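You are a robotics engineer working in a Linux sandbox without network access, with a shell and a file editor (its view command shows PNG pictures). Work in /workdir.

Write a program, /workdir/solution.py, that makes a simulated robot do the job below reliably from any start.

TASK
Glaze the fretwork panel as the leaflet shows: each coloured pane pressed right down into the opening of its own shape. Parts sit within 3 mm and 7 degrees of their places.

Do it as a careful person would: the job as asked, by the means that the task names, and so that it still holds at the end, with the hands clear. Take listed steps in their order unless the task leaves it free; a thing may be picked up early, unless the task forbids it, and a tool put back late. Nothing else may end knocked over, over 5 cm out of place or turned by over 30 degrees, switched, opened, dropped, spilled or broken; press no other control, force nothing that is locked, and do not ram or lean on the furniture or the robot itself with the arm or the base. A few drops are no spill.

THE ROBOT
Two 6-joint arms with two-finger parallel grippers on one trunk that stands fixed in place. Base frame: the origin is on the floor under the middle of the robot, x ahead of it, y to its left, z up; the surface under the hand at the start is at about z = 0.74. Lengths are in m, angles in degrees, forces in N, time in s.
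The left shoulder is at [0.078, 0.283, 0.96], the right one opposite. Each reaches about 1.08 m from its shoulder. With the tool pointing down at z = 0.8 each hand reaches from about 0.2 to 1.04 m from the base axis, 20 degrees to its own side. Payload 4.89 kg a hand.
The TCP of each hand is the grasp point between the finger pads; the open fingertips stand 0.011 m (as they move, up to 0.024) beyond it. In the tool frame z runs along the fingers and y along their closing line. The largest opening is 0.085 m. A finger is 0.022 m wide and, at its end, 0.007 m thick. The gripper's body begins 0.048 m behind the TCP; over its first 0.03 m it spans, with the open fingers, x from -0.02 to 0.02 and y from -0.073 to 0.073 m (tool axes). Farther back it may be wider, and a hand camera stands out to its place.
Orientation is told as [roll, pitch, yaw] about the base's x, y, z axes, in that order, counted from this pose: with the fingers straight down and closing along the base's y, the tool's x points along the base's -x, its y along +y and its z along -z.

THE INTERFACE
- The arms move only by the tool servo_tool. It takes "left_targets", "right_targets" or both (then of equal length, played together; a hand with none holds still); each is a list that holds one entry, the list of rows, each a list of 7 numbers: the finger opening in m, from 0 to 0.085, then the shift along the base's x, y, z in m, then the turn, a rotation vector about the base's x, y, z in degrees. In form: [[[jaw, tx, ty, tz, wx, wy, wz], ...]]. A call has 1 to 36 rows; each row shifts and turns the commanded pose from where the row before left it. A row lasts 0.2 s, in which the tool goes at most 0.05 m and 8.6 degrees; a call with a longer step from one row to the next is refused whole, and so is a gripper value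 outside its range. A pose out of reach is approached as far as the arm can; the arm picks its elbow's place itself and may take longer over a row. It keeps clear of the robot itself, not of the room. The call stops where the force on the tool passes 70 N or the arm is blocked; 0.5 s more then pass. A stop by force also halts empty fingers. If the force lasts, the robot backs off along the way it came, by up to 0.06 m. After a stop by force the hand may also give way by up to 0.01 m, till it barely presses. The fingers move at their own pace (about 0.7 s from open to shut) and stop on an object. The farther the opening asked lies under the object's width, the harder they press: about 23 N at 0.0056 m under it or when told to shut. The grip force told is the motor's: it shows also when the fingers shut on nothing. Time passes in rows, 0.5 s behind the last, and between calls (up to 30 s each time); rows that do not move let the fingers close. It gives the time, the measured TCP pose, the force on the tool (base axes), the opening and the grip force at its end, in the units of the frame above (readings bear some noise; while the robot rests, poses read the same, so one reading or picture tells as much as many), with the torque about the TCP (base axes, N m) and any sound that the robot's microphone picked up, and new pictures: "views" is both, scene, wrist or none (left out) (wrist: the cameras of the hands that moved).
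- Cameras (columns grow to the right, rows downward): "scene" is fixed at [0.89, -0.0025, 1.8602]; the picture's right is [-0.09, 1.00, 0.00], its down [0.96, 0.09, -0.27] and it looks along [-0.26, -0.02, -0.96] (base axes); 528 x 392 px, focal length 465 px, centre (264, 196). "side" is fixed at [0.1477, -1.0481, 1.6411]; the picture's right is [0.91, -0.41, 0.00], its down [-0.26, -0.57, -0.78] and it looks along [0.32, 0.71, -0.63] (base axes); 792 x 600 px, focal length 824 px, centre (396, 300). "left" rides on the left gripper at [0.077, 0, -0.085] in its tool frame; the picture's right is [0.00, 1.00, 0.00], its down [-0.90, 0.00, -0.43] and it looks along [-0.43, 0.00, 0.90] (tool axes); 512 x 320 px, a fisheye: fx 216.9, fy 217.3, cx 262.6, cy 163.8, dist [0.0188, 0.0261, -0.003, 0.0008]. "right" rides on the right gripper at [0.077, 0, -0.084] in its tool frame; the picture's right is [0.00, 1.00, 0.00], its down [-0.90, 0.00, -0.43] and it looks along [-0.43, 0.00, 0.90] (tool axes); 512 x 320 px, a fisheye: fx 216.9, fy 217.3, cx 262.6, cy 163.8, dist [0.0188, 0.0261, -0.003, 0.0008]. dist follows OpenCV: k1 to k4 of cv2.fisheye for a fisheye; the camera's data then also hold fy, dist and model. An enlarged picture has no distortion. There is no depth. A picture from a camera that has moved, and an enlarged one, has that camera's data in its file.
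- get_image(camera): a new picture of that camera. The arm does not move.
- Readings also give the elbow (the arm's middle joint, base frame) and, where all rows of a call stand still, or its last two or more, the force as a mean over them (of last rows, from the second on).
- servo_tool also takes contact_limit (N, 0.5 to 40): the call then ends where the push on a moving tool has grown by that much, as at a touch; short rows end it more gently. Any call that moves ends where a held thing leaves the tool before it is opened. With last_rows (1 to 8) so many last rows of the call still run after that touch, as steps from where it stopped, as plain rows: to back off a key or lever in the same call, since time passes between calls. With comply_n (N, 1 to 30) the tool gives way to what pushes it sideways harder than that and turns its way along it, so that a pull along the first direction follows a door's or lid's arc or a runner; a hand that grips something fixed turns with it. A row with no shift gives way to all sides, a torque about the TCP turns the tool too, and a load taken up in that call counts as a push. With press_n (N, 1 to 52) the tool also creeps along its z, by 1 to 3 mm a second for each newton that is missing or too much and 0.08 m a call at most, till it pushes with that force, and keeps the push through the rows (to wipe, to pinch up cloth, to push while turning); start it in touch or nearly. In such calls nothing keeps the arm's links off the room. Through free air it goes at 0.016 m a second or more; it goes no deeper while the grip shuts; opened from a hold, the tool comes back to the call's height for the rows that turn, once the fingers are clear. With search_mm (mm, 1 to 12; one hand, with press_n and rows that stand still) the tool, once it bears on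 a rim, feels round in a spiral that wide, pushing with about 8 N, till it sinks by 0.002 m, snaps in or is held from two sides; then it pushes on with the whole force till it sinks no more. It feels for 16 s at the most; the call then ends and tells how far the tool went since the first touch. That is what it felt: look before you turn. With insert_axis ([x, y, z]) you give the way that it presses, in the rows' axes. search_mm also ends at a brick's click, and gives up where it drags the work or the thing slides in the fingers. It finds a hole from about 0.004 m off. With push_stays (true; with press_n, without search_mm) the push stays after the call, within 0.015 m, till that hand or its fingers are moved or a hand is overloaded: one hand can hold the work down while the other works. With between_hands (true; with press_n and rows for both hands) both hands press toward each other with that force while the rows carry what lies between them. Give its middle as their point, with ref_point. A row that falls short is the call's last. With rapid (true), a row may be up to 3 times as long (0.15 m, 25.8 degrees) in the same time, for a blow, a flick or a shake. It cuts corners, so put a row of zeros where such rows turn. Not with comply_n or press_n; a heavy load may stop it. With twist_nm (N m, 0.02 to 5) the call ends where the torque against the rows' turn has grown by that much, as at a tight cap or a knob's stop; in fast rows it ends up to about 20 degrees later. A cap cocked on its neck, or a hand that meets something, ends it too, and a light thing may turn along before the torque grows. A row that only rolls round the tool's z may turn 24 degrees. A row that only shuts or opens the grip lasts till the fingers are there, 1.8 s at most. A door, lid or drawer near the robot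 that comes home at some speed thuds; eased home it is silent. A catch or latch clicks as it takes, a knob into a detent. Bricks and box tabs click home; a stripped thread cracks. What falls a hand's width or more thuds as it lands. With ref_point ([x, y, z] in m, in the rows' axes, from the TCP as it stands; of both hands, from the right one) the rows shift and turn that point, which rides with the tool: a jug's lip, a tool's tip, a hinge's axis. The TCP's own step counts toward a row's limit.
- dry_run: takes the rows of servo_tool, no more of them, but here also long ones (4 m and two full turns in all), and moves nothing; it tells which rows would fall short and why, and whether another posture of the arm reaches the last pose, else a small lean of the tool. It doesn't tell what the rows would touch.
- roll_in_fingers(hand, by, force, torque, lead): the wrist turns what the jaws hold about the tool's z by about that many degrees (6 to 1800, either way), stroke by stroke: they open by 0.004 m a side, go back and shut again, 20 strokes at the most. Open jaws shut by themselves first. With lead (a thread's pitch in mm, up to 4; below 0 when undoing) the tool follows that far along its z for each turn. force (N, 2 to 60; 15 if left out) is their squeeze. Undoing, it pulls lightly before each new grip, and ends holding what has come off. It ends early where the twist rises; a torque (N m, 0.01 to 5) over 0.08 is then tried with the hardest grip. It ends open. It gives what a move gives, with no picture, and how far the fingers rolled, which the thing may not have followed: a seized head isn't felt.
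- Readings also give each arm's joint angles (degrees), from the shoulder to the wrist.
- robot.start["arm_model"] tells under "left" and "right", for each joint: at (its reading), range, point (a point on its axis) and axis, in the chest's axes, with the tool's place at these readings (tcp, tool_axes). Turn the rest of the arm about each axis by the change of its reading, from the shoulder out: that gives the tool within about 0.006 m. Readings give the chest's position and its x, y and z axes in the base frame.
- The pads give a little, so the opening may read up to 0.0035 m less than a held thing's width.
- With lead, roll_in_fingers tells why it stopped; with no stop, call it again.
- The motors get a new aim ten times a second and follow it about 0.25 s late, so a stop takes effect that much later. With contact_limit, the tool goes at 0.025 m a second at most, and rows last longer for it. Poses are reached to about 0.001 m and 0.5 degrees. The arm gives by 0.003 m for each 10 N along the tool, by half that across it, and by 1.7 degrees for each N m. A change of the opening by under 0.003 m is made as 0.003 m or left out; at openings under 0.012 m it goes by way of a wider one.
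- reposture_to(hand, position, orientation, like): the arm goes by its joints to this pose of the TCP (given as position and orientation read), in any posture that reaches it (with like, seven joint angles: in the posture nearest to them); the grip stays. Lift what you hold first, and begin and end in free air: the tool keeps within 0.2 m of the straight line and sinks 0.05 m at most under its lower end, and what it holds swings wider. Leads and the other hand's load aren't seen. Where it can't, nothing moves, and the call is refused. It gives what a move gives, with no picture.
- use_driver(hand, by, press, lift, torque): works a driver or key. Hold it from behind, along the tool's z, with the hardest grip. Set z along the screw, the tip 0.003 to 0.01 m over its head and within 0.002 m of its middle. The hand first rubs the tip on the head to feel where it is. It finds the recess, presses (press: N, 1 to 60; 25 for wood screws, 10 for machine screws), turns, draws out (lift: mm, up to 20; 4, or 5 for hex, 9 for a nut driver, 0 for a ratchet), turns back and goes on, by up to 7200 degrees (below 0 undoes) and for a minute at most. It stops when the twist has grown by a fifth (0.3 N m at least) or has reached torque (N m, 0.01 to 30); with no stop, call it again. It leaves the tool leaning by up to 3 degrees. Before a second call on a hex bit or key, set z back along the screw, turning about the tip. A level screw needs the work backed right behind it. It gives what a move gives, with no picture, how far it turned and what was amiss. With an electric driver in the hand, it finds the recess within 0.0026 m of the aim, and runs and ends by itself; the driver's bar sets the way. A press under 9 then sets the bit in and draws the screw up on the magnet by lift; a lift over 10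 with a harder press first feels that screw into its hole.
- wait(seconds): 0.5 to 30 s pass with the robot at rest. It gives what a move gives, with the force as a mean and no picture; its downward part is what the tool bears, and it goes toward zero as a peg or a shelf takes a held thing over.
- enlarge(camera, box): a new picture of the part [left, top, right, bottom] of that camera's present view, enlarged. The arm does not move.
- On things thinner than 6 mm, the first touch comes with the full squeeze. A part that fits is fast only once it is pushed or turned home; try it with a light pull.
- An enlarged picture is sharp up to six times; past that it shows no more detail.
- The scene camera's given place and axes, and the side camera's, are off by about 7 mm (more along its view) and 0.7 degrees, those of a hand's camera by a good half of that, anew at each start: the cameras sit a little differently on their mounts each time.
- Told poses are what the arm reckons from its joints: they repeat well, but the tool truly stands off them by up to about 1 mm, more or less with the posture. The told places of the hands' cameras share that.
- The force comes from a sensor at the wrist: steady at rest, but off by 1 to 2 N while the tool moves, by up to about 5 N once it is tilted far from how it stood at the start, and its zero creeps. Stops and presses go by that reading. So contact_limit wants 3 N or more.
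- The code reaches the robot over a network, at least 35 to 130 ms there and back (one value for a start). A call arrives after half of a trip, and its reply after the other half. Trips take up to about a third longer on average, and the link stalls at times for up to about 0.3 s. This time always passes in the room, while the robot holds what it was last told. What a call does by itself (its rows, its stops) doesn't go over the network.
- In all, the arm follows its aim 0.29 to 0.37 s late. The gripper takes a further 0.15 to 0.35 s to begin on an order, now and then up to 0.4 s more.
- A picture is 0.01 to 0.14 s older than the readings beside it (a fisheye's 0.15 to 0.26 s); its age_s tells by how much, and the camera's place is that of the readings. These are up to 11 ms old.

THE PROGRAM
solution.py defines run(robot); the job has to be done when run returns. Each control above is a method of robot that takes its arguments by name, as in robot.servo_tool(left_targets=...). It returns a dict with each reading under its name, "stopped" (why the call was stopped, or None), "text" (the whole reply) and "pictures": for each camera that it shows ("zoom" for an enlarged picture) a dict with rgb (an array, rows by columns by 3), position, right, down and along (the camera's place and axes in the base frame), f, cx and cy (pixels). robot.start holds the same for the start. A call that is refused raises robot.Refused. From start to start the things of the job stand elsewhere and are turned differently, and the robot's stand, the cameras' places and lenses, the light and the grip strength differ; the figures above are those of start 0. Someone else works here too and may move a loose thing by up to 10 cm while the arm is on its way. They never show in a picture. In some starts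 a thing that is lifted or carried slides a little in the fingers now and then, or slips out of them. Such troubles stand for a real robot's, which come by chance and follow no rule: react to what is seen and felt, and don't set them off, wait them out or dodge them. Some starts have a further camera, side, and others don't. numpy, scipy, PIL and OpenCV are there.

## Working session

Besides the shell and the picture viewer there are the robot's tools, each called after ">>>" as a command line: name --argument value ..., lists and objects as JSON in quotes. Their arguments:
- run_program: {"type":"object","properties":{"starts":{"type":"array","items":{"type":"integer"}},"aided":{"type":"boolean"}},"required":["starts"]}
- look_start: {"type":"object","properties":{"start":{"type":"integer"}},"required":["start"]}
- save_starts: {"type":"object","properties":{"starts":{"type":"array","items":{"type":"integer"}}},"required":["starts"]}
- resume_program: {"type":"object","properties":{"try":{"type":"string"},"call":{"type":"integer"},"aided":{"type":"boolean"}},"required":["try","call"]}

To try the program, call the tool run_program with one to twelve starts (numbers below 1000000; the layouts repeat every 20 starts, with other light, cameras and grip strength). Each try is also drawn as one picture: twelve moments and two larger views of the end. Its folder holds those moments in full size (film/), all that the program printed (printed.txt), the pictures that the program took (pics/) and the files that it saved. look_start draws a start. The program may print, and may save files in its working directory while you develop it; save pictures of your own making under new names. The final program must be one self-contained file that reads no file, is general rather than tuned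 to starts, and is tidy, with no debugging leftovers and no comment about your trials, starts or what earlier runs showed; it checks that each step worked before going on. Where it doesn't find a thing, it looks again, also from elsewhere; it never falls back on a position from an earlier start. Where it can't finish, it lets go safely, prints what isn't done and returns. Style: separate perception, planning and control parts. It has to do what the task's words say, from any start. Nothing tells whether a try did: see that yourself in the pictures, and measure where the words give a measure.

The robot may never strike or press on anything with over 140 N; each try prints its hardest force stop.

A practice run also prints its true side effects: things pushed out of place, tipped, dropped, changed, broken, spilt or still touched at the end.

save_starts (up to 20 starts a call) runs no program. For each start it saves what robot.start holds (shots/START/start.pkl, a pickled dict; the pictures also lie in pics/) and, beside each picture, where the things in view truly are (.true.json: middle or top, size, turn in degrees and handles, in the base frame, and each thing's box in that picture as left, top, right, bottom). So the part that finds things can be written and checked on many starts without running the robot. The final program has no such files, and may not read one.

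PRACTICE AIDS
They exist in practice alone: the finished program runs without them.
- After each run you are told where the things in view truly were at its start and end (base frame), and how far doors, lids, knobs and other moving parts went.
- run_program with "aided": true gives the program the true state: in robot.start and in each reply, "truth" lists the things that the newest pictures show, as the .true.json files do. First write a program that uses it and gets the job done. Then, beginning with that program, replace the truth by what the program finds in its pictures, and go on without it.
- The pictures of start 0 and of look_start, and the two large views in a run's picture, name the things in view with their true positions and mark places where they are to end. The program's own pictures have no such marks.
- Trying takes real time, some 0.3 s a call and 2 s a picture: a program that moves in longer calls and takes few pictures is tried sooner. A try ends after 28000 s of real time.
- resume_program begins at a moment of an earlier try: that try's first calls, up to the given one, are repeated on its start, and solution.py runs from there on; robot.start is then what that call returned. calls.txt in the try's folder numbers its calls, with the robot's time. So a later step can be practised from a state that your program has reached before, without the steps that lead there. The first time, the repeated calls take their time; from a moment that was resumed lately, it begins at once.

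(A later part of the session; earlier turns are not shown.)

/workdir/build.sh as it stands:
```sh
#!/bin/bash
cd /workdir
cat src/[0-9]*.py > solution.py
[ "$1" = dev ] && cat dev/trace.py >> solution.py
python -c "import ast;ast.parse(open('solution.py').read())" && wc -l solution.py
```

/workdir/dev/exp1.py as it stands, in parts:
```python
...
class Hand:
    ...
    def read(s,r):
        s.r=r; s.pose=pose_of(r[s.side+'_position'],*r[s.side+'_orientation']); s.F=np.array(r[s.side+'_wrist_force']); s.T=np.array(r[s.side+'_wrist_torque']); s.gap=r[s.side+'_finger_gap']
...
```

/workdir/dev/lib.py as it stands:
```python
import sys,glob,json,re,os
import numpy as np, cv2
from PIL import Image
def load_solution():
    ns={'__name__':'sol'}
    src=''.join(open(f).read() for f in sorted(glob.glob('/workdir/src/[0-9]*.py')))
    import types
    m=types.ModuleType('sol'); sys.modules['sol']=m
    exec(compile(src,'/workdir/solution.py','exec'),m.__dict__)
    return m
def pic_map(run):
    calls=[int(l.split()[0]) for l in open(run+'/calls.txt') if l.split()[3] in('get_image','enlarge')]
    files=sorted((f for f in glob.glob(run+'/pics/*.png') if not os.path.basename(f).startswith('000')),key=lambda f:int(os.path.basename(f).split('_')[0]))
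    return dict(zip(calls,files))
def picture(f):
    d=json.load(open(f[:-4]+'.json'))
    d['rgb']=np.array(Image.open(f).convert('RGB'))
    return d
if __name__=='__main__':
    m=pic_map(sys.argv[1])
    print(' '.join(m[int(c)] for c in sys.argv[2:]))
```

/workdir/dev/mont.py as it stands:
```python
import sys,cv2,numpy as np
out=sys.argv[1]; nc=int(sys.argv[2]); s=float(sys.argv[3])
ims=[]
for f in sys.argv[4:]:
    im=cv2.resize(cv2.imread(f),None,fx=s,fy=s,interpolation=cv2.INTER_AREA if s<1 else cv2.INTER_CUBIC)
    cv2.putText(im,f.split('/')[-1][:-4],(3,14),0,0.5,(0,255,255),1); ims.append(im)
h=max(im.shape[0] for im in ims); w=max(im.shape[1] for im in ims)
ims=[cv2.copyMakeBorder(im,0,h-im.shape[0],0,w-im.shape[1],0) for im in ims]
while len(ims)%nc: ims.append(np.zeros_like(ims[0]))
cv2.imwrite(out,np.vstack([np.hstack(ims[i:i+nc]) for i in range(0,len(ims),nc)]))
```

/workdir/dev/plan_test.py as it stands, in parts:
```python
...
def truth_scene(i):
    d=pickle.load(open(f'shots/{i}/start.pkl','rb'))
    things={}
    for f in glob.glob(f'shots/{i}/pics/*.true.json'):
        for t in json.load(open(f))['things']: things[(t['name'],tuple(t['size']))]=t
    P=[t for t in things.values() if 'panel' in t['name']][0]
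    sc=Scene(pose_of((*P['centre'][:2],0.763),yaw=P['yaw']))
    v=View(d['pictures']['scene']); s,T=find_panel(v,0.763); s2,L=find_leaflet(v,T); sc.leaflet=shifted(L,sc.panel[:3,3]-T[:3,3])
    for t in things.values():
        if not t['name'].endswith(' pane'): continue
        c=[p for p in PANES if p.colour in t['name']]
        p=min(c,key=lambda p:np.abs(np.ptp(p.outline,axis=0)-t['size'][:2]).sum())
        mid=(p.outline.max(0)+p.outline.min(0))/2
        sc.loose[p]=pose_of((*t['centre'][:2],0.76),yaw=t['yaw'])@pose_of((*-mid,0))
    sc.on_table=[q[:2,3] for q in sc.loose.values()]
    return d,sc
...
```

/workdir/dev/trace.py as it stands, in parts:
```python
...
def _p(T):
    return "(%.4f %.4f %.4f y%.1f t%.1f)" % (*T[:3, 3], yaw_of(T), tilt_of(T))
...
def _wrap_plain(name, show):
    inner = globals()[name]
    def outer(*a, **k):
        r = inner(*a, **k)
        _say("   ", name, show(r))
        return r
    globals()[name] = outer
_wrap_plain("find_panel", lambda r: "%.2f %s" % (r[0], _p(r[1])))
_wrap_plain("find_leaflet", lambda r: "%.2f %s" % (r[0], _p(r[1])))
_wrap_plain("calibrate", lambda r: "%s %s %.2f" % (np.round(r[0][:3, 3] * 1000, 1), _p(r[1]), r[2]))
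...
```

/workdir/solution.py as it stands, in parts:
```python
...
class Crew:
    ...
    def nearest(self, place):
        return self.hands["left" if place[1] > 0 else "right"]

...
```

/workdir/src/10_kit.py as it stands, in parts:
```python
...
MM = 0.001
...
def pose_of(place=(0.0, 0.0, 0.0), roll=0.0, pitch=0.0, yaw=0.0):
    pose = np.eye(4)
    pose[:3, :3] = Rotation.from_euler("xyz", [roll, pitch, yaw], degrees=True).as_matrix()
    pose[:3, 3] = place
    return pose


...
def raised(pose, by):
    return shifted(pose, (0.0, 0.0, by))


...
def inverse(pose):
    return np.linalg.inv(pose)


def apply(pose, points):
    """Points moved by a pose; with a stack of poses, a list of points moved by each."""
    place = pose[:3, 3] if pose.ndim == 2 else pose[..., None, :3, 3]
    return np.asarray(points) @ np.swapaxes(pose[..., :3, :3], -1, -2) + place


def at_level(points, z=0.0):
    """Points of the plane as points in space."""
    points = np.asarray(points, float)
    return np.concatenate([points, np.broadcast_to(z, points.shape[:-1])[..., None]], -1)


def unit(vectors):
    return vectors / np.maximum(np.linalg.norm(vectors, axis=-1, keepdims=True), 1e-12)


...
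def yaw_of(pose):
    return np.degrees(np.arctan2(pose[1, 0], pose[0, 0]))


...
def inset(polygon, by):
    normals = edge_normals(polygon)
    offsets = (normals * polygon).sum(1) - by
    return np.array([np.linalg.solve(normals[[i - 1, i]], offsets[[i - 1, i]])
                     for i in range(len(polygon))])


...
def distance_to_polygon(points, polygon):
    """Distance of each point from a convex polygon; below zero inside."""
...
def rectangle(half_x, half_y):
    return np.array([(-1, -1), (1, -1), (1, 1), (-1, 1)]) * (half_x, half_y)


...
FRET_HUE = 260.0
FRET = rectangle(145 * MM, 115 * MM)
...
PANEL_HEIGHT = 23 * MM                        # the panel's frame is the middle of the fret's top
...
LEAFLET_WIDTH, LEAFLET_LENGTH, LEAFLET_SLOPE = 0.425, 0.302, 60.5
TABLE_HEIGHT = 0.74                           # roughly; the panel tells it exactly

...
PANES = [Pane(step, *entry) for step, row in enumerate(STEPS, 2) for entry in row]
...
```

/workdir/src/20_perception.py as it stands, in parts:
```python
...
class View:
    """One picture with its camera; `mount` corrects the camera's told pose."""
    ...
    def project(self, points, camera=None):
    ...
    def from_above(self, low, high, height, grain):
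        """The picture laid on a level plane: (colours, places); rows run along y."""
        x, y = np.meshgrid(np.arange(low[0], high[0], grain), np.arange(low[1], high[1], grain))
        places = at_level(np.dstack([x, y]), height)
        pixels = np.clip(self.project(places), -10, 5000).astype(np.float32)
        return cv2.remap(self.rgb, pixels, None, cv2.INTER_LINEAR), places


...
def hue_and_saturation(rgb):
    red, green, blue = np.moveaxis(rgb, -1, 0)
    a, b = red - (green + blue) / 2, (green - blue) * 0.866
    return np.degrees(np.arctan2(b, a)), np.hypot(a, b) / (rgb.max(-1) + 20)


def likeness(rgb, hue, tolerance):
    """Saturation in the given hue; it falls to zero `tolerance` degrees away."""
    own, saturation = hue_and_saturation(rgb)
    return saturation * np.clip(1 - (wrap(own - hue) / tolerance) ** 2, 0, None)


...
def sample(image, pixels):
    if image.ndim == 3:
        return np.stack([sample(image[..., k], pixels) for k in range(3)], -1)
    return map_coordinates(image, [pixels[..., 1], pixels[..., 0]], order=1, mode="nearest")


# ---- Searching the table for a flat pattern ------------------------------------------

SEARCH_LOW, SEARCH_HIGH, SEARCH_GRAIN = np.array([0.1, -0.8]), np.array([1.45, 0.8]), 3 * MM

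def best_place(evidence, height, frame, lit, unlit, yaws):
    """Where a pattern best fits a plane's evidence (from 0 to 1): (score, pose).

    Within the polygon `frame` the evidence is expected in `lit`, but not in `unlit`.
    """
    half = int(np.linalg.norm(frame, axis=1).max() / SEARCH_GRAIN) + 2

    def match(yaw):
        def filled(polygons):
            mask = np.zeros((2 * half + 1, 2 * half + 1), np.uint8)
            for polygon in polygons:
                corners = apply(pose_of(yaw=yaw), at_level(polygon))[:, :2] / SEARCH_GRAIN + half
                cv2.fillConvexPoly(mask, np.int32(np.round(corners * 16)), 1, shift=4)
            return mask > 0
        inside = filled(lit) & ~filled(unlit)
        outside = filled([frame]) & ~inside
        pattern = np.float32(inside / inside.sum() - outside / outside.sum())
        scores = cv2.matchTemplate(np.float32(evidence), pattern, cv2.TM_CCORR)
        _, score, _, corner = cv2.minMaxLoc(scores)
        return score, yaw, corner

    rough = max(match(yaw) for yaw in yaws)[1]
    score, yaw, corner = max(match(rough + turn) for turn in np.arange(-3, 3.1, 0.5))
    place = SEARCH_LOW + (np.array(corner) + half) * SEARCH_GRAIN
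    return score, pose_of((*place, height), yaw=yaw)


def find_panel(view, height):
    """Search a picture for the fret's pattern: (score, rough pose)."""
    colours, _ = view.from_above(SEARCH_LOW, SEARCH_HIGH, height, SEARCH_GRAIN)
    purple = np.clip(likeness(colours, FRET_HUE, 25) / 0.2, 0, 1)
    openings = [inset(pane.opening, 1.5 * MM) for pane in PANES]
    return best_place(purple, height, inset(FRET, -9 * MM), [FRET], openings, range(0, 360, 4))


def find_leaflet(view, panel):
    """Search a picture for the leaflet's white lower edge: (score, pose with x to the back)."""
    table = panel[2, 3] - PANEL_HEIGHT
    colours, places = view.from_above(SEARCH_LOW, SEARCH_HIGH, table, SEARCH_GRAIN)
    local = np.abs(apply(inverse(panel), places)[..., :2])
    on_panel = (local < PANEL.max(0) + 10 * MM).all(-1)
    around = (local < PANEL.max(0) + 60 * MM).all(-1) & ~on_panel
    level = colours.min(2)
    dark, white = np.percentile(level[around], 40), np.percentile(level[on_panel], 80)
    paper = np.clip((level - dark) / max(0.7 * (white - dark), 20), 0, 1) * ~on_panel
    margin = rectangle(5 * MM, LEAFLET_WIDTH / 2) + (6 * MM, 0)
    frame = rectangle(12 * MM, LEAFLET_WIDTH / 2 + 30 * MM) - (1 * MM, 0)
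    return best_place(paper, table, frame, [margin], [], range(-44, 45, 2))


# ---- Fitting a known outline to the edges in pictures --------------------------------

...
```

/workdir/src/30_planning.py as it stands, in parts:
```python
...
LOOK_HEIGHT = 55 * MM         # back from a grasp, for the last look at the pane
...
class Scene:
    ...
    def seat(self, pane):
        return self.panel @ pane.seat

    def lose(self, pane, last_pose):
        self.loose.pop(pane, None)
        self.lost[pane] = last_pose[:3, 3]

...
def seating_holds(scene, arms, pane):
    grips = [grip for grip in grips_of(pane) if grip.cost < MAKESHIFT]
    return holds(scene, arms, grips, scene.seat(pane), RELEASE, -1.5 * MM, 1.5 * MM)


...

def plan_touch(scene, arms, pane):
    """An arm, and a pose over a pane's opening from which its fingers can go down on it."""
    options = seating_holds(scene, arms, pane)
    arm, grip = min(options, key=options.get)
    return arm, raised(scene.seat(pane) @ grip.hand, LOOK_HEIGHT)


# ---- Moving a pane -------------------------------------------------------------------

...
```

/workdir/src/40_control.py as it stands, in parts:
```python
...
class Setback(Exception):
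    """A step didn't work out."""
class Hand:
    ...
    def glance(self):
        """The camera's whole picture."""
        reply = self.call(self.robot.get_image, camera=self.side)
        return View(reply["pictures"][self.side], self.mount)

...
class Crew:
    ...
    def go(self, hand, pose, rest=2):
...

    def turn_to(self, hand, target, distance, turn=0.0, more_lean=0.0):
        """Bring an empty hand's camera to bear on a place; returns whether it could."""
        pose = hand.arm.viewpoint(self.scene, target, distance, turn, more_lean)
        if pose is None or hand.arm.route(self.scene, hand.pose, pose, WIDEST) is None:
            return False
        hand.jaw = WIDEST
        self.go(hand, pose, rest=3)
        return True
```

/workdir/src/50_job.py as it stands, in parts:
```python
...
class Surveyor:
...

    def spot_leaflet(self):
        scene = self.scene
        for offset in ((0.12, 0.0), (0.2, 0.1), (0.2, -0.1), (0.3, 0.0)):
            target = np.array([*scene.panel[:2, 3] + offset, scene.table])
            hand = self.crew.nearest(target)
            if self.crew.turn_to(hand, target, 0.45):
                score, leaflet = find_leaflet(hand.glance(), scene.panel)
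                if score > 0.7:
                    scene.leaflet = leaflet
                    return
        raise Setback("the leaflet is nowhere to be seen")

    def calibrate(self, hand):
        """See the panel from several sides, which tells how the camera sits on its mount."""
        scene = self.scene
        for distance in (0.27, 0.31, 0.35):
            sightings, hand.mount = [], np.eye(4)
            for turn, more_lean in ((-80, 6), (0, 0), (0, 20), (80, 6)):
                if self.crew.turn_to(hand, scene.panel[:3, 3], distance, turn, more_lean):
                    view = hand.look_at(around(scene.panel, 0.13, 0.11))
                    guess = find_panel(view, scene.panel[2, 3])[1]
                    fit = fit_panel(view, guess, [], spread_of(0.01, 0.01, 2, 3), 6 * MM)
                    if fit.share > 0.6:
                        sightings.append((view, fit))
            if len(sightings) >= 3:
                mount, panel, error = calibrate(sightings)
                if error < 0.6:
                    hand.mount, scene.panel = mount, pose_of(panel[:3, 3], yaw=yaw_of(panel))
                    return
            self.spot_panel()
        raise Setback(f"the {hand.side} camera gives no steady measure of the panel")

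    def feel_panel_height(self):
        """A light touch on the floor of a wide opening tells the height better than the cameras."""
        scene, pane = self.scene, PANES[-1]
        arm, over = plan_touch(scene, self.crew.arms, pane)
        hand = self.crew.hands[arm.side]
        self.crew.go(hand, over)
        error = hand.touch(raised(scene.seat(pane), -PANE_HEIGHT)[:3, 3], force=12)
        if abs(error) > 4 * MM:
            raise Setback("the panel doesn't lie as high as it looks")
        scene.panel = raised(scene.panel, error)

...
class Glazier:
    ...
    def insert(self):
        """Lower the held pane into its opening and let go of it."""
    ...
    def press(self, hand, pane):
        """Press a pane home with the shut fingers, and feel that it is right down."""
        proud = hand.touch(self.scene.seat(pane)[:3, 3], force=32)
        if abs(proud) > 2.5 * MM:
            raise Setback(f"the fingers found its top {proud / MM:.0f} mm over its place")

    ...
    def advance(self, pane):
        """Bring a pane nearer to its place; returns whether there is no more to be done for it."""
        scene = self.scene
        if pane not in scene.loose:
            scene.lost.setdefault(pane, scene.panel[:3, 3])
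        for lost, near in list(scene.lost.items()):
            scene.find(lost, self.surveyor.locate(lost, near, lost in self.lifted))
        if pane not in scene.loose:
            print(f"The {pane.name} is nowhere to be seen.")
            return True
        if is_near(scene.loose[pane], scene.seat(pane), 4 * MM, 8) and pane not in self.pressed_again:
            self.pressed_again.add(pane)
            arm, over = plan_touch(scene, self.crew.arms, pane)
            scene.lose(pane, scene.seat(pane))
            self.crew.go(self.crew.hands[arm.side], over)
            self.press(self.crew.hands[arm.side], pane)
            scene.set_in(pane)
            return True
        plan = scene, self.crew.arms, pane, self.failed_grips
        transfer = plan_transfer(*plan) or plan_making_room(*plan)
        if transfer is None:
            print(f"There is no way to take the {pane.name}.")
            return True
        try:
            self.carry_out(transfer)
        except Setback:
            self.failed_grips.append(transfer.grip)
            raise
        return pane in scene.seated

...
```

View /tmp/a.png

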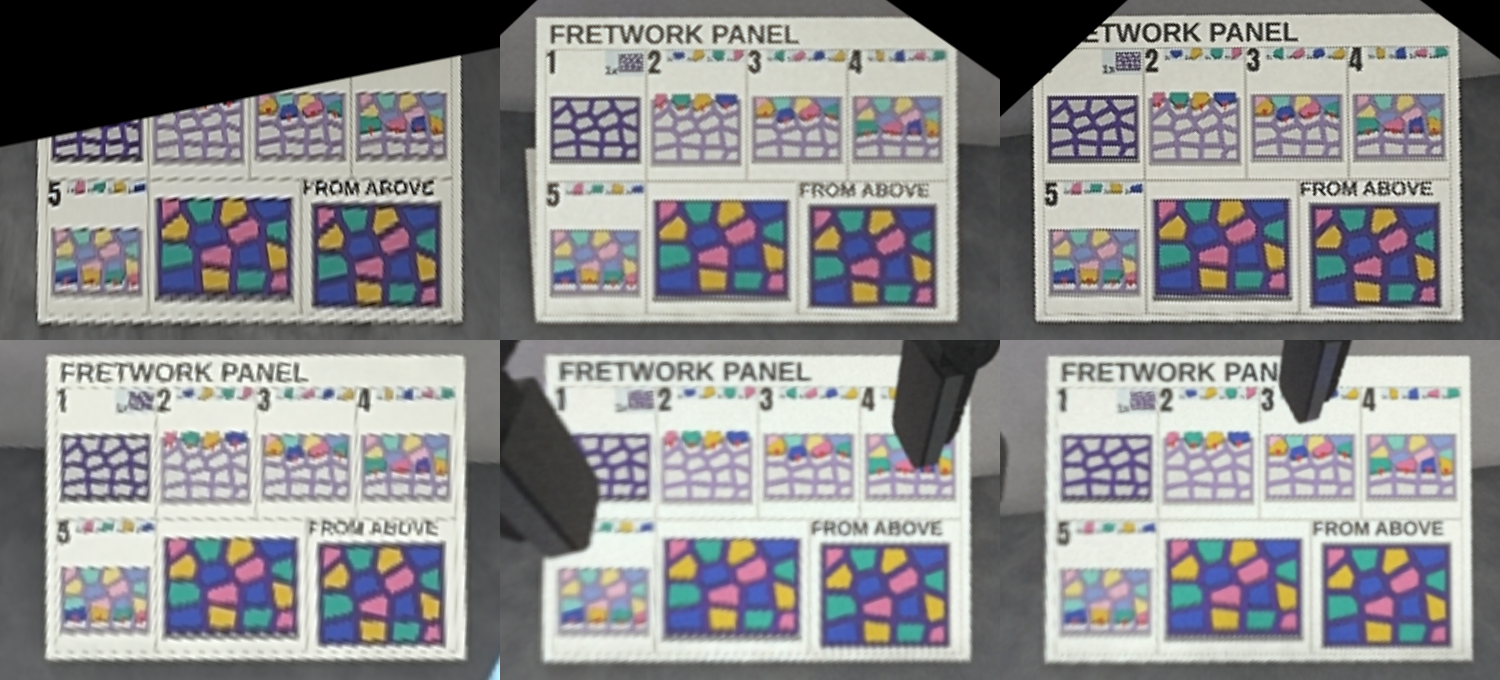

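```bash
cd /workdir; python - <<'EOF'
p='/workdir/src/20_perception.py'; s=open(p).read()
s=s.replace('''    """Search a picture for the leaflet's white lower edge: (score, pose with x to the back)."""''','''    """Search a picture for the leaflet's white lower edge, with its coloured print over it.

    Gives the pose of that edge's middle, with x to the back, or None.
    """''')
s=s.replace('''    return best_place(paper, table, frame, [margin], [], range(-44, 45, 2))
''','''    for _ in range(4):
        score, leaflet = best_place(paper, table, frame, [margin], [], range(-44, 45, 2))
        printed = sample(view.rgb, view.project(apply(leaflet, LEAFLET_PRINT)))
        if score > 0.55 and (hue_and_saturation(printed)[1] > 0.25).mean() > 0.7:
            return leaflet
        paper[(np.abs(apply(inverse(leaflet), places)[..., :2]) < (0.03, 0.25)).all(-1)] = 0
    return None
''')
open(p,'w').write(s)
p='/workdir/src/10_kit.py'; s=open(p).read()
s=s.replace('''TABLE_HEIGHT = 0.74 ''','''# Points on its two large pictures of the finished panel.
LEAFLET_PRINT = apply(pose_of(pitch=-LEAFLET_SLOPE), at_level(
    list(product(range(28, 112, 9), [*range(-178, -65, 9), *range(-30, 90, 9)]))) * MM)
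TABLE_HEIGHT = 0.74 ''')
open(p,'w').write(s)
p='/workdir/src/50_job.py'; s=open(p).read()
s=s.replace('''                score, leaflet = find_leaflet(hand.glance(), scene.panel)
                if score > 0.7:
''','''                leaflet = find_leaflet(hand.glance(), scene.panel)
                if leaflet is not None:
''')
s=s.replace('''        scene, pane = self.scene, PANES[-1]
        arm, over = plan_touch(scene, self.crew.arms, pane)
        hand = self.crew.hands[arm.side]
        self.crew.go(hand, over)
''','''        scene, pane = self.scene, PANES[-1]
        hand = self.crew.hover(pane)
''')
s=s.replace('''            arm, over = plan_touch(scene, self.crew.arms, pane)
            scene.lose(pane, scene.seat(pane))
            self.crew.go(self.crew.hands[arm.side], over)
            self.press(self.crew.hands[arm.side], pane)
''','''            scene.lose(pane, scene.seat(pane))
            self.press(self.crew.hover(pane), pane)
''')
open(p,'w').write(s)
p='/workdir/src/40_control.py'; s=open(p).read()
s=s.replace('''    def turn_to(self''','''    def hover(self, pane):
        """Bring a hand over a pane's opening, so that its fingers can go down on it; returns the hand."""
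        options = seating_holds(self.scene, self.arms, pane)
        if not options:
            raise Setback("neither hand can reach the opening")
        arm, grip = min(options, key=options.get)
        self.go(self.hands[arm.side], raised(self.scene.seat(pane) @ grip.hand, LOOK_HEIGHT))
        return self.hands[arm.side]

    def turn_to(self''')
open(p,'w').write(s)
p='/workdir/src/30_planning.py'; s=open(p).read()
i=s.index("def plan_touch"); j=s.index("# ---- Moving a pane")
s=s[:i]+s[j:]
open(p,'w').write(s)
p='/workdir/dev/trace.py'; s=open(p).read()
s=s.replace('''_wrap_plain("find_leaflet", lambda r: "%.2f %s" % (r[0], _p(r[1])))''','''_wrap_plain("find_leaflet", lambda r: None if r is None else _p(r))''')
open(p,'w').write(s)
p='/workdir/dev/plan_test.py'; s=open(p).read()
s=s.replace("s2,L=find_leaflet(v,T);","L=find_leaflet(v,T);")
open(p,'w').write(s)
EOF
cat > dev/t.py <<'EOF'
import sys,pickle,time; sys.path.insert(0,'dev')
from lib import *
S=load_solution(); globals().update(vars(S))
def show(v,T):
    L=find_leaflet(v,T)
    if L is None: return 'None'
    return '%s %.1f p%.2f'%(np.round(L[:2,3]-T[:2,3],3),yaw_of(L),(hue_and_saturation(sample(v.rgb,v.project(apply(L,LEAFLET_PRINT))))[1]>0.25).mean())
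for i in range(20):
    d=pickle.load(open(f'shots/{i}/start.pkl','rb'))
    T=max((find_panel(View(p),0.763) for p in d['pictures'].values()),key=lambda f:f[0])[1]
    print(i,[show(View(d['pictures'][c]),T) for c in('scene','left','right')])
for run in sorted(glob.glob('runs/0[01][0129]_*')):
    if not os.path.exists(run+'/trace.txt'): continue
    m=pic_map(run); calls=[int(l.split()[1]) for l in open(run+'/trace.txt') if 'get_image' in l]
    vs=[View(picture(m[c])) for c in calls]; T=find_panel(vs[0],0.763)[1]
    print(run,[show(v,T) for v in vs])
EOF
python dev/t.py
```

```text
0 ['[ 0.168 -0.045] -1.5 p0.93', 'None', '[ 0.18 -0.06] 0.0 p0.80']
1 ['[0.153 0.045] -0.5 p0.91', 'None', 'None']
2 ['[0.174 0.051] 0.5 p0.81', 'None', 'None']
3 ['[0.204 0.   ] 4.5 p0.89', 'None', 'None']
4 ['[0.189 0.033] -3.0 p0.84', '[0.177 0.033] -3.0 p0.73', 'None']
5 ['[ 0.171 -0.102] -0.5 p0.80', 'None', 'None']
6 ['[0.171 0.045] -2.5 p0.91', 'None', 'None']
7 ['[0.189 0.051] -7.5 p0.92', 'None', 'None']
8 ['[ 0.18  -0.024] -2.5 p0.79', 'None', '[ 0.165 -0.03 ] -2.0 p0.84']
9 ['[0.162 0.063] 3.5 p0.82', 'None', 'None']
10 ['[ 0.249 -0.039] 3.0 p0.90', 'None', 'None']
11 ['[0.21  0.045] 2.0 p0.77', 'None', '[0.237 0.042] 2.5 p0.77']
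12 ['[0.222 0.084] 0.5 p0.89', '[0.216 0.081] 0.5 p0.70', 'None']
13 ['[0.213 0.003] 4.5 p0.84', 'None', 'None']
14 ['[ 0.192 -0.033] 1.0 p0.82', 'None', 'None']
15 ['[ 0.21  -0.042] -4.0 p0.90', '[ 0.243 -0.039] -4.5 p0.76', 'None']
16 ['[0.183 0.042] -3.5 p0.83', 'None', 'None']
17 ['[ 0.186 -0.045] 2.0 p0.83', 'None', 'None']
18 ['[0.183 0.063] 0.5 p0.81', 'None', 'None']
19 ['[ 0.141 -0.03 ] 2.5 p0.90', 'None', 'None']
runs/009_start0 ['[ 0.171 -0.042] 0.0 p0.91', '[ 0.171 -0.042] -0.5 p0.92', '[ 0.168 -0.042] -0.5 p0.88']
runs/009_start6 ['[0.168 0.042] -3.0 p0.83', '[0.168 0.045] -3.0 p0.84', '[0.168 0.045] -3.0 p0.81']
runs/010_start101 ['[0.165 0.054] -0.5 p0.87', '[0.165 0.057] -1.5 p0.84', 'None', 'None', 'None', '[0.168 0.051] -0.5 p0.90']
runs/010_start102 ['[0.177 0.027] 1.0 p0.88', '[0.174 0.027] 1.0 p0.87', '[0.174 0.027] 1.0 p0.87']
runs/010_start103 ['None', '[ 0.189 -0.003] 4.5 p0.86', '[0.189 0.   ] 4.5 p0.90']
runs/011_start104 ['[0.186 0.033] -3.0 p0.88', '[0.183 0.03 ] -3.0 p0.88', '[0.183 0.03 ] -3.0 p0.86']
runs/011_start105 ['[ 0.168 -0.114] 0.5 p0.85', '[ 0.168 -0.117] 0.5 p0.91', '[ 0.168 -0.117] 0.5 p0.90']
runs/012_start107 ['[0.189 0.057] -7.5 p0.88', '[0.189 0.063] -7.5 p0.84', '[0.189 0.066] -7.5 p0.81', 'None']
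runs/012_start109 ['[0.177 0.045] 4.0 p0.88', '[0.177 0.042] 4.0 p0.92', '[0.177 0.042] 4.0 p0.91']
```

```bash
cd /workdir; grep -v "call \|fit_panel\|fit_face\|is_seated\|touch\|  press\|  insert\|  advance\|view_panel\|  pick\|  recover\|find_panes\|truth odd\|SETBACK\|fit_held" runs/012_start109/trace.txt | sed -n '/INJECT/,$p' | cut -c1-150 | head -120; grep is_seated runs/012_start109/trace.txt | awk '{printf "%s%s ", substr($3,1,1),$5}'
```

```text
  INJECT mode 0
  locate teal pane of step 2 #2
    stray_places [[0.727, -0.017, 0.77], [1.006, 0.189, 0.77], [1.073, 0.002, 0.77], [1.004, 0.021, 0.77], [1.048, 0.087, 0.77], [0.978, -0.052, 0.77]
  examine teal pane of step 2 #2
    fit_stray 0.72 (0.7249 -0.0167 0.7833 y28.4 t1.8)
    plan_transfer ('left', 'w 0.0596 jaw 0.0756 cost 0.0', '(0.0046 0.0026 0.0091 y-61.0 t0.0)', '(0.5824 0.0230 0.7598 y31.0 t0.0)')
    fit_lying_pane share 0.82 n 313 (0.7254 -0.0176 0.7836 y28.1 t1.0) moved [-0.  -1.1  0.3] -0.3 1.0
  lay_down
  locate teal pane of step 2 #2
  examine teal pane of step 2 #2
    fit_stray 0.91 (0.5827 0.0226 0.7607 y30.8 t0.7)
    plan_transfer ('left', 'w 0.0509 jaw 0.0669 cost 0.4', '(-0.0055 -0.0038 0.0109 y0.0 t0.0)', False)
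    fit_lying_pane share 1.00 n 190 (0.5830 0.0228 0.7598 y30.8 t0.0) moved [ 0.4 -0.   0.1] 0.1 0.0
    plan_transfer ('right', 'w 0.0339 jaw 0.0499 cost 0.0', '(-0.0028 0.0033 0.0133 y40.3 t0.0)', '(0.5813 -0.0658 0.7598 y-50.3 t0.0)')
    fit_lying_pane share 1.00 n 136 (0.8923 -0.3054 0.7596 y-50.6 t0.0) moved [-0.9 -0.4 -0.2] 0.4 0.0
  lay_down
    plan_transfer ('left', 'w 0.0339 jaw 0.0499 cost 0.0', '(-0.0028 0.0033 0.0133 y40.3 t0.0)', False)
    fit_lying_pane share 1.00 n 136 (0.5823 -0.0663 0.7599 y-50.2 t0.0) moved [ 0.4 -0.   0.1] -0.1 0.0
  INJECT mode 1
  locate pink pane of step 2 #3
    stray_places [[0.666, -0.142, 0.77], [1.042, 0.138, 0.77], [1.007, 0.15, 0.77], [1.043, -0.035, 0.77], [1.007, -0.016, 0.77], [0.984, 0.072, 0.77]
  examine pink pane of step 2 #3
    fit_stray 0.81 (0.6740 -0.1349 0.7555 y21.7 t93.2)
    plan_transfer ('right', 'w 0.0200 jaw 0.0360 cost 12.0', '(0.0270 0.0000 -0.0100 y90.0 t90.0)', '(0.5828 0.0314 0.7649 y-100.0 t45.0)')
    fit_lying_pane share 0.84 n 114 (0.6727 -0.1356 0.7590 y31.4 t96.3) moved [ 3.3 -0.8 -1.5] 0.6 5.0
  lay_down
  locate pink pane of step 2 #3
  examine pink pane of step 2 #3
    fit_stray 0.76 (0.5829 0.0158 0.7607 y-100.6 t0.5)
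    plan_transfer ('left', 'w 0.0339 jaw 0.0499 cost 0.0', '(-0.0028 0.0033 0.0133 y40.3 t0.0)', False)
    fit_lying_pane share 1.00 n 136 (0.5826 0.0154 0.7598 y-100.7 t0.0) moved [ 0.4 -0.2  0. ] -0.1 0.0
    plan_transfer ('left', 'w 0.0450 jaw 0.0610 cost 0.2', '(-0.0038 -0.0033 0.0119 y90.0 t0.0)', False)
    fit_lying_pane share 1.00 n 162 (0.8598 0.2611 0.7596 y-130.5 t0.0) moved [-1.  -0.9 -0.2] -0.5 0.0
    plan_transfer ('left', 'w 0.0714 jaw 0.0850 cost 0.3', '(-0.0017 0.0005 0.0059 y130.4 t0.0)', False)
    fit_lying_pane share 1.00 n 194 (0.9050 0.3850 0.7602 y-101.4 t0.0) moved [-0.5 -0.6  0.4] 0.6 0.0
  INJECT mode 0
  locate pink pane of step 3 #5
    stray_places [[0.779, 0.022, 0.77], [1.046, 0.113, 0.77], [1.326, 0.287, 0.77], [1.009, 0.137, 0.77], [1.045, -0.057, 0.77], [1.077, 0.207, 0.77],
  examine pink pane of step 3 #5
    fit_stray 0.83 (0.7775 0.0218 0.7846 y-95.1 t1.7)
    plan_transfer ('right', 'w 0.0714 jaw 0.0850 cost 0.3', '(-0.0017 0.0005 0.0059 y130.4 t0.0)', '(0.5809 0.0244 0.7598 y-95.1 t0.0)')
    fit_lying_pane share 0.87 n 338 (0.7776 0.0223 0.7833 y-95.2 t0.7) moved [-0.6  0.2 -1.3] -0.1 1.0
  lay_down
  locate pink pane of step 3 #5
  examine pink pane of step 3 #5
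    fit_stray 0.73 (0.5812 0.0240 0.7610 y-95.4 t0.7)
    plan_transfer ('right', 'w 0.0714 jaw 0.0850 cost 0.3', '(-0.0017 0.0005 0.0059 y130.4 t0.0)', False)
    fit_lying_pane share 1.00 n 194 (0.5813 0.0244 0.7597 y-95.3 t0.0) moved [-0.4  0.1 -0.1] 0.1 0.0
    plan_transfer ('left', 'w 0.0600 jaw 0.0760 cost 0.3', '(-0.0006 -0.0018 0.0090 y101.6 t0.0)', False)
    fit_lying_pane share 0.99 n 170 (0.8208 0.3946 0.7598 y-73.7 t0.0) moved [0.3 0.8 0. ] 0.3 0.0
  INJECT mode 0
  locate blue pane of step 3 #6
    stray_places [[0.731, 0.083, 0.77], [1.081, 0.075, 0.77], [0.979, 0.169, 0.77], [1.037, 0.147, 0.77], [1.01, 0.097, 0.77], [0.974, 0.014, 0.77], [
  examine blue pane of step 3 #6
    fit_stray 0.76 (0.7297 0.0838 0.7845 y-94.0 t1.4)
    plan_transfer ('left', 'w 0.0600 jaw 0.0760 cost 0.3', '(-0.0006 -0.0018 0.0090 y101.6 t0.0)', '(0.5829 0.0828 0.7598 y-97.8 t0.0)')
    fit_lying_pane share 0.81 n 277 (0.7303 0.0838 0.7836 y-93.9 t2.2) moved [-0.   0.7 -0.9] 0.1 1.2
  lay_down
  locate blue pane of step 3 #6
  examine blue pane of step 3 #6
    fit_stray 0.89 (0.5830 0.0808 0.7605 y-97.3 t0.9)
    plan_transfer ('left', 'w 0.0600 jaw 0.0760 cost 0.3', '(-0.0006 -0.0018 0.0090 y101.6 t0.0)', False)
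    fit_lying_pane share 1.00 n 171 (0.5827 0.0808 0.7599 y-97.4 t0.0) moved [ 0.1 -0.2  0.1] -0.1 0.0
    plan_transfer ('left', 'w 0.0481 jaw 0.0641 cost 0.0', '(0.0031 -0.0037 0.0114 y40.3 t0.0)', False)
    fit_lying_pane share 1.00 n 186 (0.5919 0.2256 0.7601 y-67.2 t0.0) moved [-0.  -1.1  0.3] -0.2 0.0
    plan_transfer ('right', 'w 0.0539 jaw 0.0699 cost 0.0', '(-0.0015 -0.0036 0.0103 y158.1 t0.0)', False)
    fit_lying_pane share 1.00 n 179 (0.5522 -0.2812 0.7596 y-153.8 t0.0) moved [-0.6 -0.4 -0.2] 0.2 0.0
  INJECT mode 0
  locate yellow pane of step 4 #8
    stray_places [[0.748, 0.084, 0.77], [1.073, 0.12, 0.77], [1.04, 0.183, 0.77], [1.072, -0.057, 0.77], [1.04, 0.007, 0.77], [0.98, 0.132, 0.77], [1.
  examine yellow pane of step 4 #8
    fit_stray 0.89 (0.7479 0.0843 0.7840 y-126.0 t0.7)
    plan_transfer ('right', 'w 0.0539 jaw 0.0699 cost 0.0', '(-0.0015 -0.0036 0.0103 y158.1 t0.0)', '(0.5816 0.0224 0.7598 y-128.8 t0.0)')
    fit_lying_pane share 0.91 n 324 (0.7477 0.0849 0.7827 y-125.8 t0.6) moved [-0.4 -0.5 -1.3] 0.2 0.7
  lay_down
  locate yellow pane of step 4 #8
  examine yellow pane of step 4 #8
    fit_stray 0.74 (0.5813 0.0232 0.7610 y-128.7 t0.5)
    plan_transfer ('right', 'w 0.0539 jaw 0.0699 cost 0.0', '(-0.0015 -0.0036 0.0103 y158.1 t0.0)', False)
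    fit_lying_pane share 1.00 n 179 (0.5812 0.0238 0.7597 y-128.6 t0.0) moved [-0.5 -0.4 -0. ] 0.1 0.0
    plan_transfer ('right', 'w 0.0503 jaw 0.0663 cost 0.5', '(0.0079 -0.0001 0.0110 y22.5 t0.0)', False)
    fit_lying_pane share 1.00 n 173 (0.9041 -0.1884 0.7595 y7.1 t0.0) moved [-1.5  1.5 -0.2] 0.1 0.0
    plan_transfer ('left', 'w 0.0651 jaw 0.0811 cost 0.0', '(-0.0041 0.0002 0.0077 y87.3 t0.0)', False)
    fit_lying_pane share 1.00 n 189 (0.6633 0.5110 0.7601 y-76.7 t0.0) moved [-0.5 -1.1  0.4] 0.3 0.0
    plan_transfer ('right', 'w 0.0682 jaw 0.0842 cost 0.0', '(0.0031 0.0000 0.0069 y90.2 t0.0)', False)
    fit_lying_pane share 1.00 n 218 (0.7770 -0.2630 0.7597 y-90.0 t0.0) moved [-3.6  0.1 -0.1] 1.0 0.0
  INJECT mode 3
  locate teal pane of step 4 #11
  examine teal pane of step 4 #11
    fit_stray 0.81 (0.5020 -0.1902 0.7607 y-18.2 t0.9)
    plan_transfer ('left', 'w 0.0682 jaw 0.0842 cost 0.0', '(0.0031 0.0000 0.0069 y90.2 t0.0)', False)
    fit_lying_pane share 1.00 n 219 (0.5024 -0.1901 0.7600 y-18.2 t0.0) moved [0.4 0.2 0.3] -0.0 0.0
    plan_transfer ('left', 'w 0.0338 jaw 0.0498 cost 0.2', '(0.0005 -0.0034 0.0134 y71.8 t0.0)', False)
    fit_lying_pane share 1.00 n 120 (0.6914 0.3709 0.7597 y-65.3 t0.0) moved [-1.3 -0.4 -0. ] -0.3 0.0
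  INJECT mode 3
  locate pink pane of step 5 #12
  examine pink pane of step 5 #12
    fit_stray 0.87 (0.8753 0.2725 0.7607 y119.2 t0.7)
    plan_transfer ('left', 'w 0.0335 jaw 0.0495 cost 0.5', '(0.0052 0.0005 0.0134 y-169.0 t0.0)', False)
    fit_lying_pane share 1.00 n 120 (0.8754 0.2721 0.7598 y119.1 t0.0) moved [-0.4  0.1  0. ] -0.1 0.0
    plan_transfer ('right', 'w 0.0610 jaw 0.0770 cost 0.2', '(-0.0010 0.0032 0.0088 y71.6 t0.0)', False)
    fit_lying_pane share 1.00 n 190 (0.6755 -0.2261 0.7597 y-59.0 t0.0) moved [-1.6 -1.1 -0.1] 1.0 0.0
  INJECT mode 0
  locate teal pane of step 5 #13
    stray_places [[0.703, 0.154, 0.77], [1.078, 0.148, 0.77], [1.009, 0.173, 0.77], [1.006, 0.01, 0.77], [1.051, 0.06, 0.77], [0.983, 0.095, 0.77], [0
  examine teal pane of step 5 #13
    fit_stray 0.98 (0.7043 0.1529 0.7805 y-75.3 t11.3)
    plan_transfer ('left', 'w 0.0610 jaw 0.0770 cost 0.2', '(-0.0010 0.0032 0.0088 y71.6 t0.0)', '(0.5623 0.0823 0.7598 y-70.0 t0.0)')
    fit_lying_pane share 0.93 n 354 (0.7045 0.1528 0.7797 y-75.6 t10.8) moved [ 0.2  0.3 -0.7] -0.5 1.0
  lay_down
  locate teal pane of step 5 #13
  examine teal pane of step 5 #13
    fit_stray 0.90 (0.5615 0.0816 0.7610 y-70.3 t1.2)
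    plan_transfer ('left', 'w 0.0396 jaw 0.0556 cost 0.0', '(-0.0000 -0.0005 0.0127 y-0.1 t0.0)', False)
    fit_lying_pane share 1.00 n 190 (0.5611 0.0813 0.7599 y-70.4 t0.0) moved [ 0.2 -0.5  0.2] -0.1 0.0
    plan_transfer ('right', 'w 0.0461 jaw 0.0621 cost 1.1', '(-0.0162 0.0004 0.0118 y-8.1 t0.0)', False)
    fit_lying_pane share 1.00 n 195 (0.9721 -0.2617 0.7598 y-5.0 t0.0) moved [-1.8  2.2  0.1] -1.0 0.0
    plan_transfer ('right', 'w 0.0715 jaw 0.0850 cost 0.4', '(-0.0023 -0.0001 0.0059 y91.8 t0.0)', False)
    fit_lying_pane share 1.00 n 213 (0.7719 -0.1626 0.7598 y-148.0 t0.0) moved [-1.8 -2.8  0.1] 1.0 0.0
  INJECT mode 3
T1.00 T1.00 F0.00 F0.00 T1.00 F0.00 F0.00 T1.00 T1.00 F0.28 F0.00 T1.00 F0.00 F0.00 T1.00 T1.00 F0.00 F0.00 T1.00 T1.00 T1.00 F0.00 T1.00 F0.00 T0.88 F0.00 F0.00 T1.00 T1.00 F0.00 F0.00 F0.00 T1.00 T1.00 T1.00 T1.00 T1.00 T1.00 T1.00 T1.00 T1.00 T1.00 T0.73 T0.89 T0.86 T1.00 T1.00 T1.00 T1.00 
```

```bash
cd /workdir; grep "leaflet" runs/010_start101/trace.txt; python dev/lib.py runs/010_start101 $(grep get_image runs/010_start101/trace.txt | awk '{print $2}') | xargs python dev/mont.py /tmp/a.png 3 0.8
```

```text
    find_leaflet 0.64 (0.8230 0.1210 0.7400 y-1.5 t0.0)
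    find_leaflet 0.53 (0.6730 0.4510 0.7400 y5.0 t0.0)
    find_leaflet 0.52 (0.5170 0.4900 0.7400 y-13.5 t0.0)
    find_leaflet 0.82 (0.6550 -0.4700 0.7400 y14.0 t0.0)
    find_leaflet 0.81 (0.8260 0.1150 0.7398 y-1.0 t0.0)
```

View /tmp/a.png

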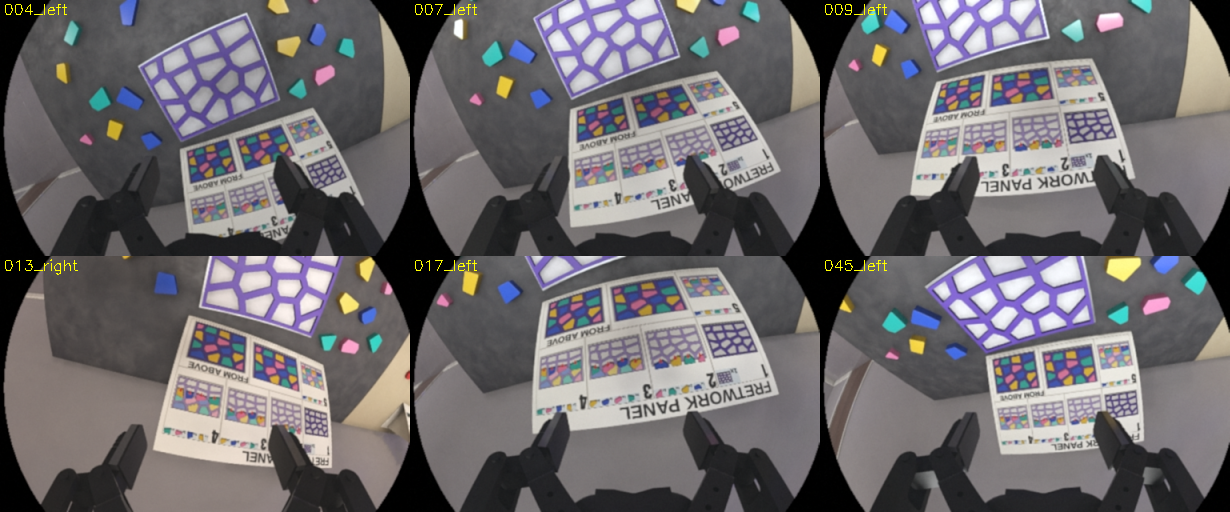

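```bash
cd /workdir; python - <<'EOF'
p='/workdir/src/20_perception.py'; s=open(p).read()
i=s.index("def find_leaflet"); j=s.index("# ---- Fitting a known outline")
s=s[:i]+'''def leaflet_marks():
    """Points on the leaflet's lower half and the table before it, and which of them are white."""
    sheet = np.array(list(product(np.arange(3, 124, 6), np.arange(-207, 208, 6)))) * MM
    middle, right, left = (distance_to_polygon(sheet, picture) for picture in LEAFLET_PICTURES)
    dark = np.minimum(middle, right) < 0
    on_sheet = apply(pose_of(pitch=-LEAFLET_SLOPE), at_level(sheet[left > 0]))
    before = at_level(list(product((-3, -9), range(-207, 208, 6)))) * MM
    return np.vstack([on_sheet, before]), np.append(~dark[left > 0], np.zeros(len(before)))


def find_leaflet(view, panel):
    """Search behind the panel for the leaflet: (score, pose of its lower edge, x to the back)."""
    points, white = leaflet_marks()
    level = view.rgb.min(2)

    def scores(places, yaw, every=1):
        turned = apply(pose_of((0, 0, panel[2, 3] - PANEL_HEIGHT), yaw=yaw), points[::every])
        seen = sample(level, view.project(at_level(places)[:, None] + turned))
        seen, wanted = seen - seen.mean(1, keepdims=True), white[::every] - white[::every].mean()
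        return unit(seen) @ unit(wanted)

    def best(places, yaws, every=1):
        table = np.array([scores(places, yaw, every) for yaw in yaws])
        row, column = np.unravel_index(table.argmax(), table.shape)
        return table.max(), places[column], yaws[row]

    places = panel[:2, 3] + list(product(np.arange(0, 0.5, 0.012), np.arange(-0.4, 0.4, 0.012)))
    score, place, yaw = best(places, np.arange(-44, 45, 4), every=7)
    for step in (4 * MM, 2 * MM, 1 * MM):
        steps = np.arange(-3, 4) * step
        score, place, yaw = best(place + list(product(steps, steps)), yaw + 300 * steps)
    return score, pose_of((*place, panel[2, 3] - PANEL_HEIGHT), yaw=yaw)


'''+s[j:]
# best_place is now only used for the panel
i=s.index("def best_place"); j=s.index("def leaflet_marks")
s=s[:i]+'''def fret_pattern(yaw):
    """The turned fret as a picture on the search grid: over zero on its bars, under zero off them."""
    half = int(np.linalg.norm(FRET[0]) / SEARCH_GRAIN) + 6

    def filled(polygons):
        mask = np.zeros((2 * half + 1, 2 * half + 1), np.uint8)
        for polygon in polygons:
            corners = apply(pose_of(yaw=yaw), at_level(polygon))[:, :2] / SEARCH_GRAIN + half
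            cv2.fillConvexPoly(mask, np.int32(np.round(corners * 16)), 1, shift=4)
        return mask > 0

    bars = filled([FRET]) & ~filled([inset(pane.opening, 1.5 * MM) for pane in PANES])
    rest = filled([inset(FRET, -9 * MM)]) & ~bars
    return np.float32(bars / bars.sum() - rest / rest.sum())


def find_panel(view, height):
    """Search a picture for the fret's pattern: (score, rough pose)."""
    colours, _ = view.from_above(SEARCH_LOW, SEARCH_HIGH, height, SEARCH_GRAIN)
    purple = np.float32(np.clip(likeness(colours, FRET_HUE, 25) / 0.2, 0, 1))

    def match(yaw):
        pattern = fret_pattern(yaw)
        _, score, _, corner = cv2.minMaxLoc(cv2.matchTemplate(purple, pattern, cv2.TM_CCORR))
        return score, yaw, tuple(SEARCH_LOW + (np.array(corner) + len(pattern) // 2) * SEARCH_GRAIN)

    rough = max(map(match, range(0, 360, 4)))[1]
    score, yaw, place = max(map(match, rough + np.arange(-3, 3.1, 0.5)))
    return score, pose_of((*place, height), yaw=yaw)


'''+s[j:]
s=s.replace("# ---- Searching the table for a flat pattern ------------------------------------------","# ---- Searching for the panel and the leaflet -----------------------------------------")
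open(p,'w').write(s)
p='/workdir/src/10_kit.py'; s=open(p).read()
i=s.index("# Points on its two large"); j=s.index("TABLE_HEIGHT = 0.74")
s=s[:i]+'''# The pictures in its lower row, up and to the left from the middle of its lower edge.
LEAFLET_PICTURES = [(rectangle(*half) + middle) * MM for half, middle in (
    ((50, 68), (70, 25)), ((51, 65), (64, -126)), ((36, 47), (58, 152)))]
'''+s[j:]
open(p,'w').write(s)
p='/workdir/src/50_job.py'; s=open(p).read()
s=s.replace('''                leaflet = find_leaflet(hand.glance(), scene.panel)
                if leaflet is not None:
''','''                score, leaflet = find_leaflet(hand.glance(), scene.panel)
                if score > 0.6:
''')
open(p,'w').write(s)
p='/workdir/dev/trace.py'; s=open(p).read()
s=s.replace('''_wrap_plain("find_leaflet", lambda r: None if r is None else _p(r))''','''_wrap_plain("find_leaflet", lambda r: "%.2f %s" % (r[0], _p(r[1])))''')
open(p,'w').write(s)
p='/workdir/dev/plan_test.py'; s=open(p).read()
s=s.replace("L=find_leaflet(v,T);","s2,L=find_leaflet(v,T);")
open(p,'w').write(s)
p='/workdir/dev/t.py'; s=open(p).read()
i=s.index("    L=find_leaflet"); j=s.index("for i in range(20)")
s=s[:i]+"    s,L=find_leaflet(v,T)\n    return '%.2f %.0f %.0f %.1f'%(s,*(L[:2,3]-T[:2,3])*1000,yaw_of(L))\n"+s[j:]
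open(p,'w').write(s)
EOF
time python dev/t.py
```

```text
0 ['0.93 169 -44 -1.5', '0.45 435 -50 34.5', '0.89 181 -45 0.0']
1 ['0.95 153 44 0.0', '0.63 177 52 -0.6', '0.56 166 56 -1.2']
2 ['0.95 174 48 0.7', '0.61 176 36 1.2', '0.50 339 170 -45.8']
3 ['0.96 203 4 4.9', '0.44 461 5 33.9', '0.48 111 233 -6.1']
4 ['0.95 189 39 -2.8', '0.82 179 42 -2.8', '0.52 295 343 25.4']
5 ['0.95 171 -106 -0.6', '0.45 475 -90 23.6', '0.68 184 -107 0.1']
6 ['0.94 170 44 -1.9', '0.49 347 -360 -7.7', '0.49 457 287 -40.0']
7 ['0.95 190 54 -7.1', '0.47 343 96 45.8', '0.56 170 -73 -8.3']
8 ['0.93 182 -21 -1.8', '0.29 143 -196 36.0', '0.57 165 -32 -1.3']
9 ['0.95 163 60 3.7', '0.45 418 -352 -9.9', '0.47 387 215 -49.7']
10 ['0.95 248 -37 3.1', '0.43 223 98 44.9', '0.51 173 290 -1.8']
11 ['0.96 212 40 2.1', '0.57 237 36 2.4', '0.61 242 -114 1.8']
12 ['0.95 223 85 -0.1', '0.66 215 95 0.9', '0.63 221 92 1.6']
13 ['0.95 214 3 4.9', '0.50 226 -3 5.2', '0.64 228 -1 5.2']
14 ['0.93 194 -34 1.5', '0.55 208 -28 1.2', '0.48 446 192 -42.1']
15 ['0.95 211 -42 -3.7', '0.95 244 -32 -4.3', '0.73 245 -25 -4.2']
16 ['0.95 182 34 -3.1', '0.57 191 16 -3.4', '0.52 266 374 24.6']
17 ['0.93 186 -41 2.2', '0.54 183 -80 1.9', '0.51 361 306 25.2']
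18 ['0.95 184 60 0.6', '0.47 445 -184 -9.6', '0.48 299 240 -44.9']
19 ['0.96 142 -30 3.1', '0.50 488 37 41.4', '0.47 278 284 22.5']
runs/009_start0 ['0.93 170 -41 0.0', '0.95 170 -41 0.0', '0.95 170 -41 0.0']
runs/009_start6 ['0.93 170 41 -2.5', '0.93 169 42 -2.5', '0.93 169 42 -2.5']
runs/010_start101 ['0.94 166 55 -0.6', '0.93 165 55 -0.9', '0.94 165 54 -0.9', '0.90 171 50 -0.6', '0.94 166 54 -0.9', '0.95 168 53 -0.3']
runs/010_start102 ['0.77 177 28 1.2', '0.93 175 28 1.5', '0.93 175 29 1.5']
runs/010_start103 ['0.63 211 7 4.6', '0.96 189 2 4.9', '0.95 189 2 4.9']
runs/011_start104 ['0.95 186 29 -2.5', '0.94 184 29 -2.5', '0.94 184 29 -2.5']
runs/011_start105 ['0.92 170 -115 0.3', '0.93 169 -116 0.6', '0.93 169 -116 0.6']
runs/012_start107 ['0.87 189 55 -7.4', '0.90 188 55 -6.8', '0.90 188 56 -6.8', '0.95 188 54 -7.1']
runs/012_start109 ['0.94 178 44 4.3', '0.95 177 45 4.3', '0.95 177 45 4.3']
real	3m13.349s
user	5m23.019s
sys	0m13.885s
```

```bash
cd /workdir; python - <<'EOF'
p='/workdir/src/50_job.py'; s=open(p).read()
i=s.index("    def spot_leaflet"); j=s.index("    def calibrate")
s=s[:i]+'''    def spot_leaflet(self):
        scene, best = self.scene, 0.7
        for offset in ((0.12, 0.0), (0.2, 0.1), (0.2, -0.1), (0.3, 0.0)):
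            target = np.array([*scene.panel[:2, 3] + offset, scene.table])
            hand = self.crew.nearest(target)
            if best < 0.85 and self.crew.turn_to(hand, target, 0.45):
                score, leaflet = find_leaflet(hand.glance(), scene.panel)
                if score > best:
                    best, scene.leaflet = score, leaflet
        if scene.leaflet is None:
            raise Setback("the leaflet is nowhere to be seen")

'''+s[j:]
open(p,'w').write(s)
EOF
./build.sh dev; cat dev/exp_drop.py >> solution.py
```

```text
1923 solution.py
```

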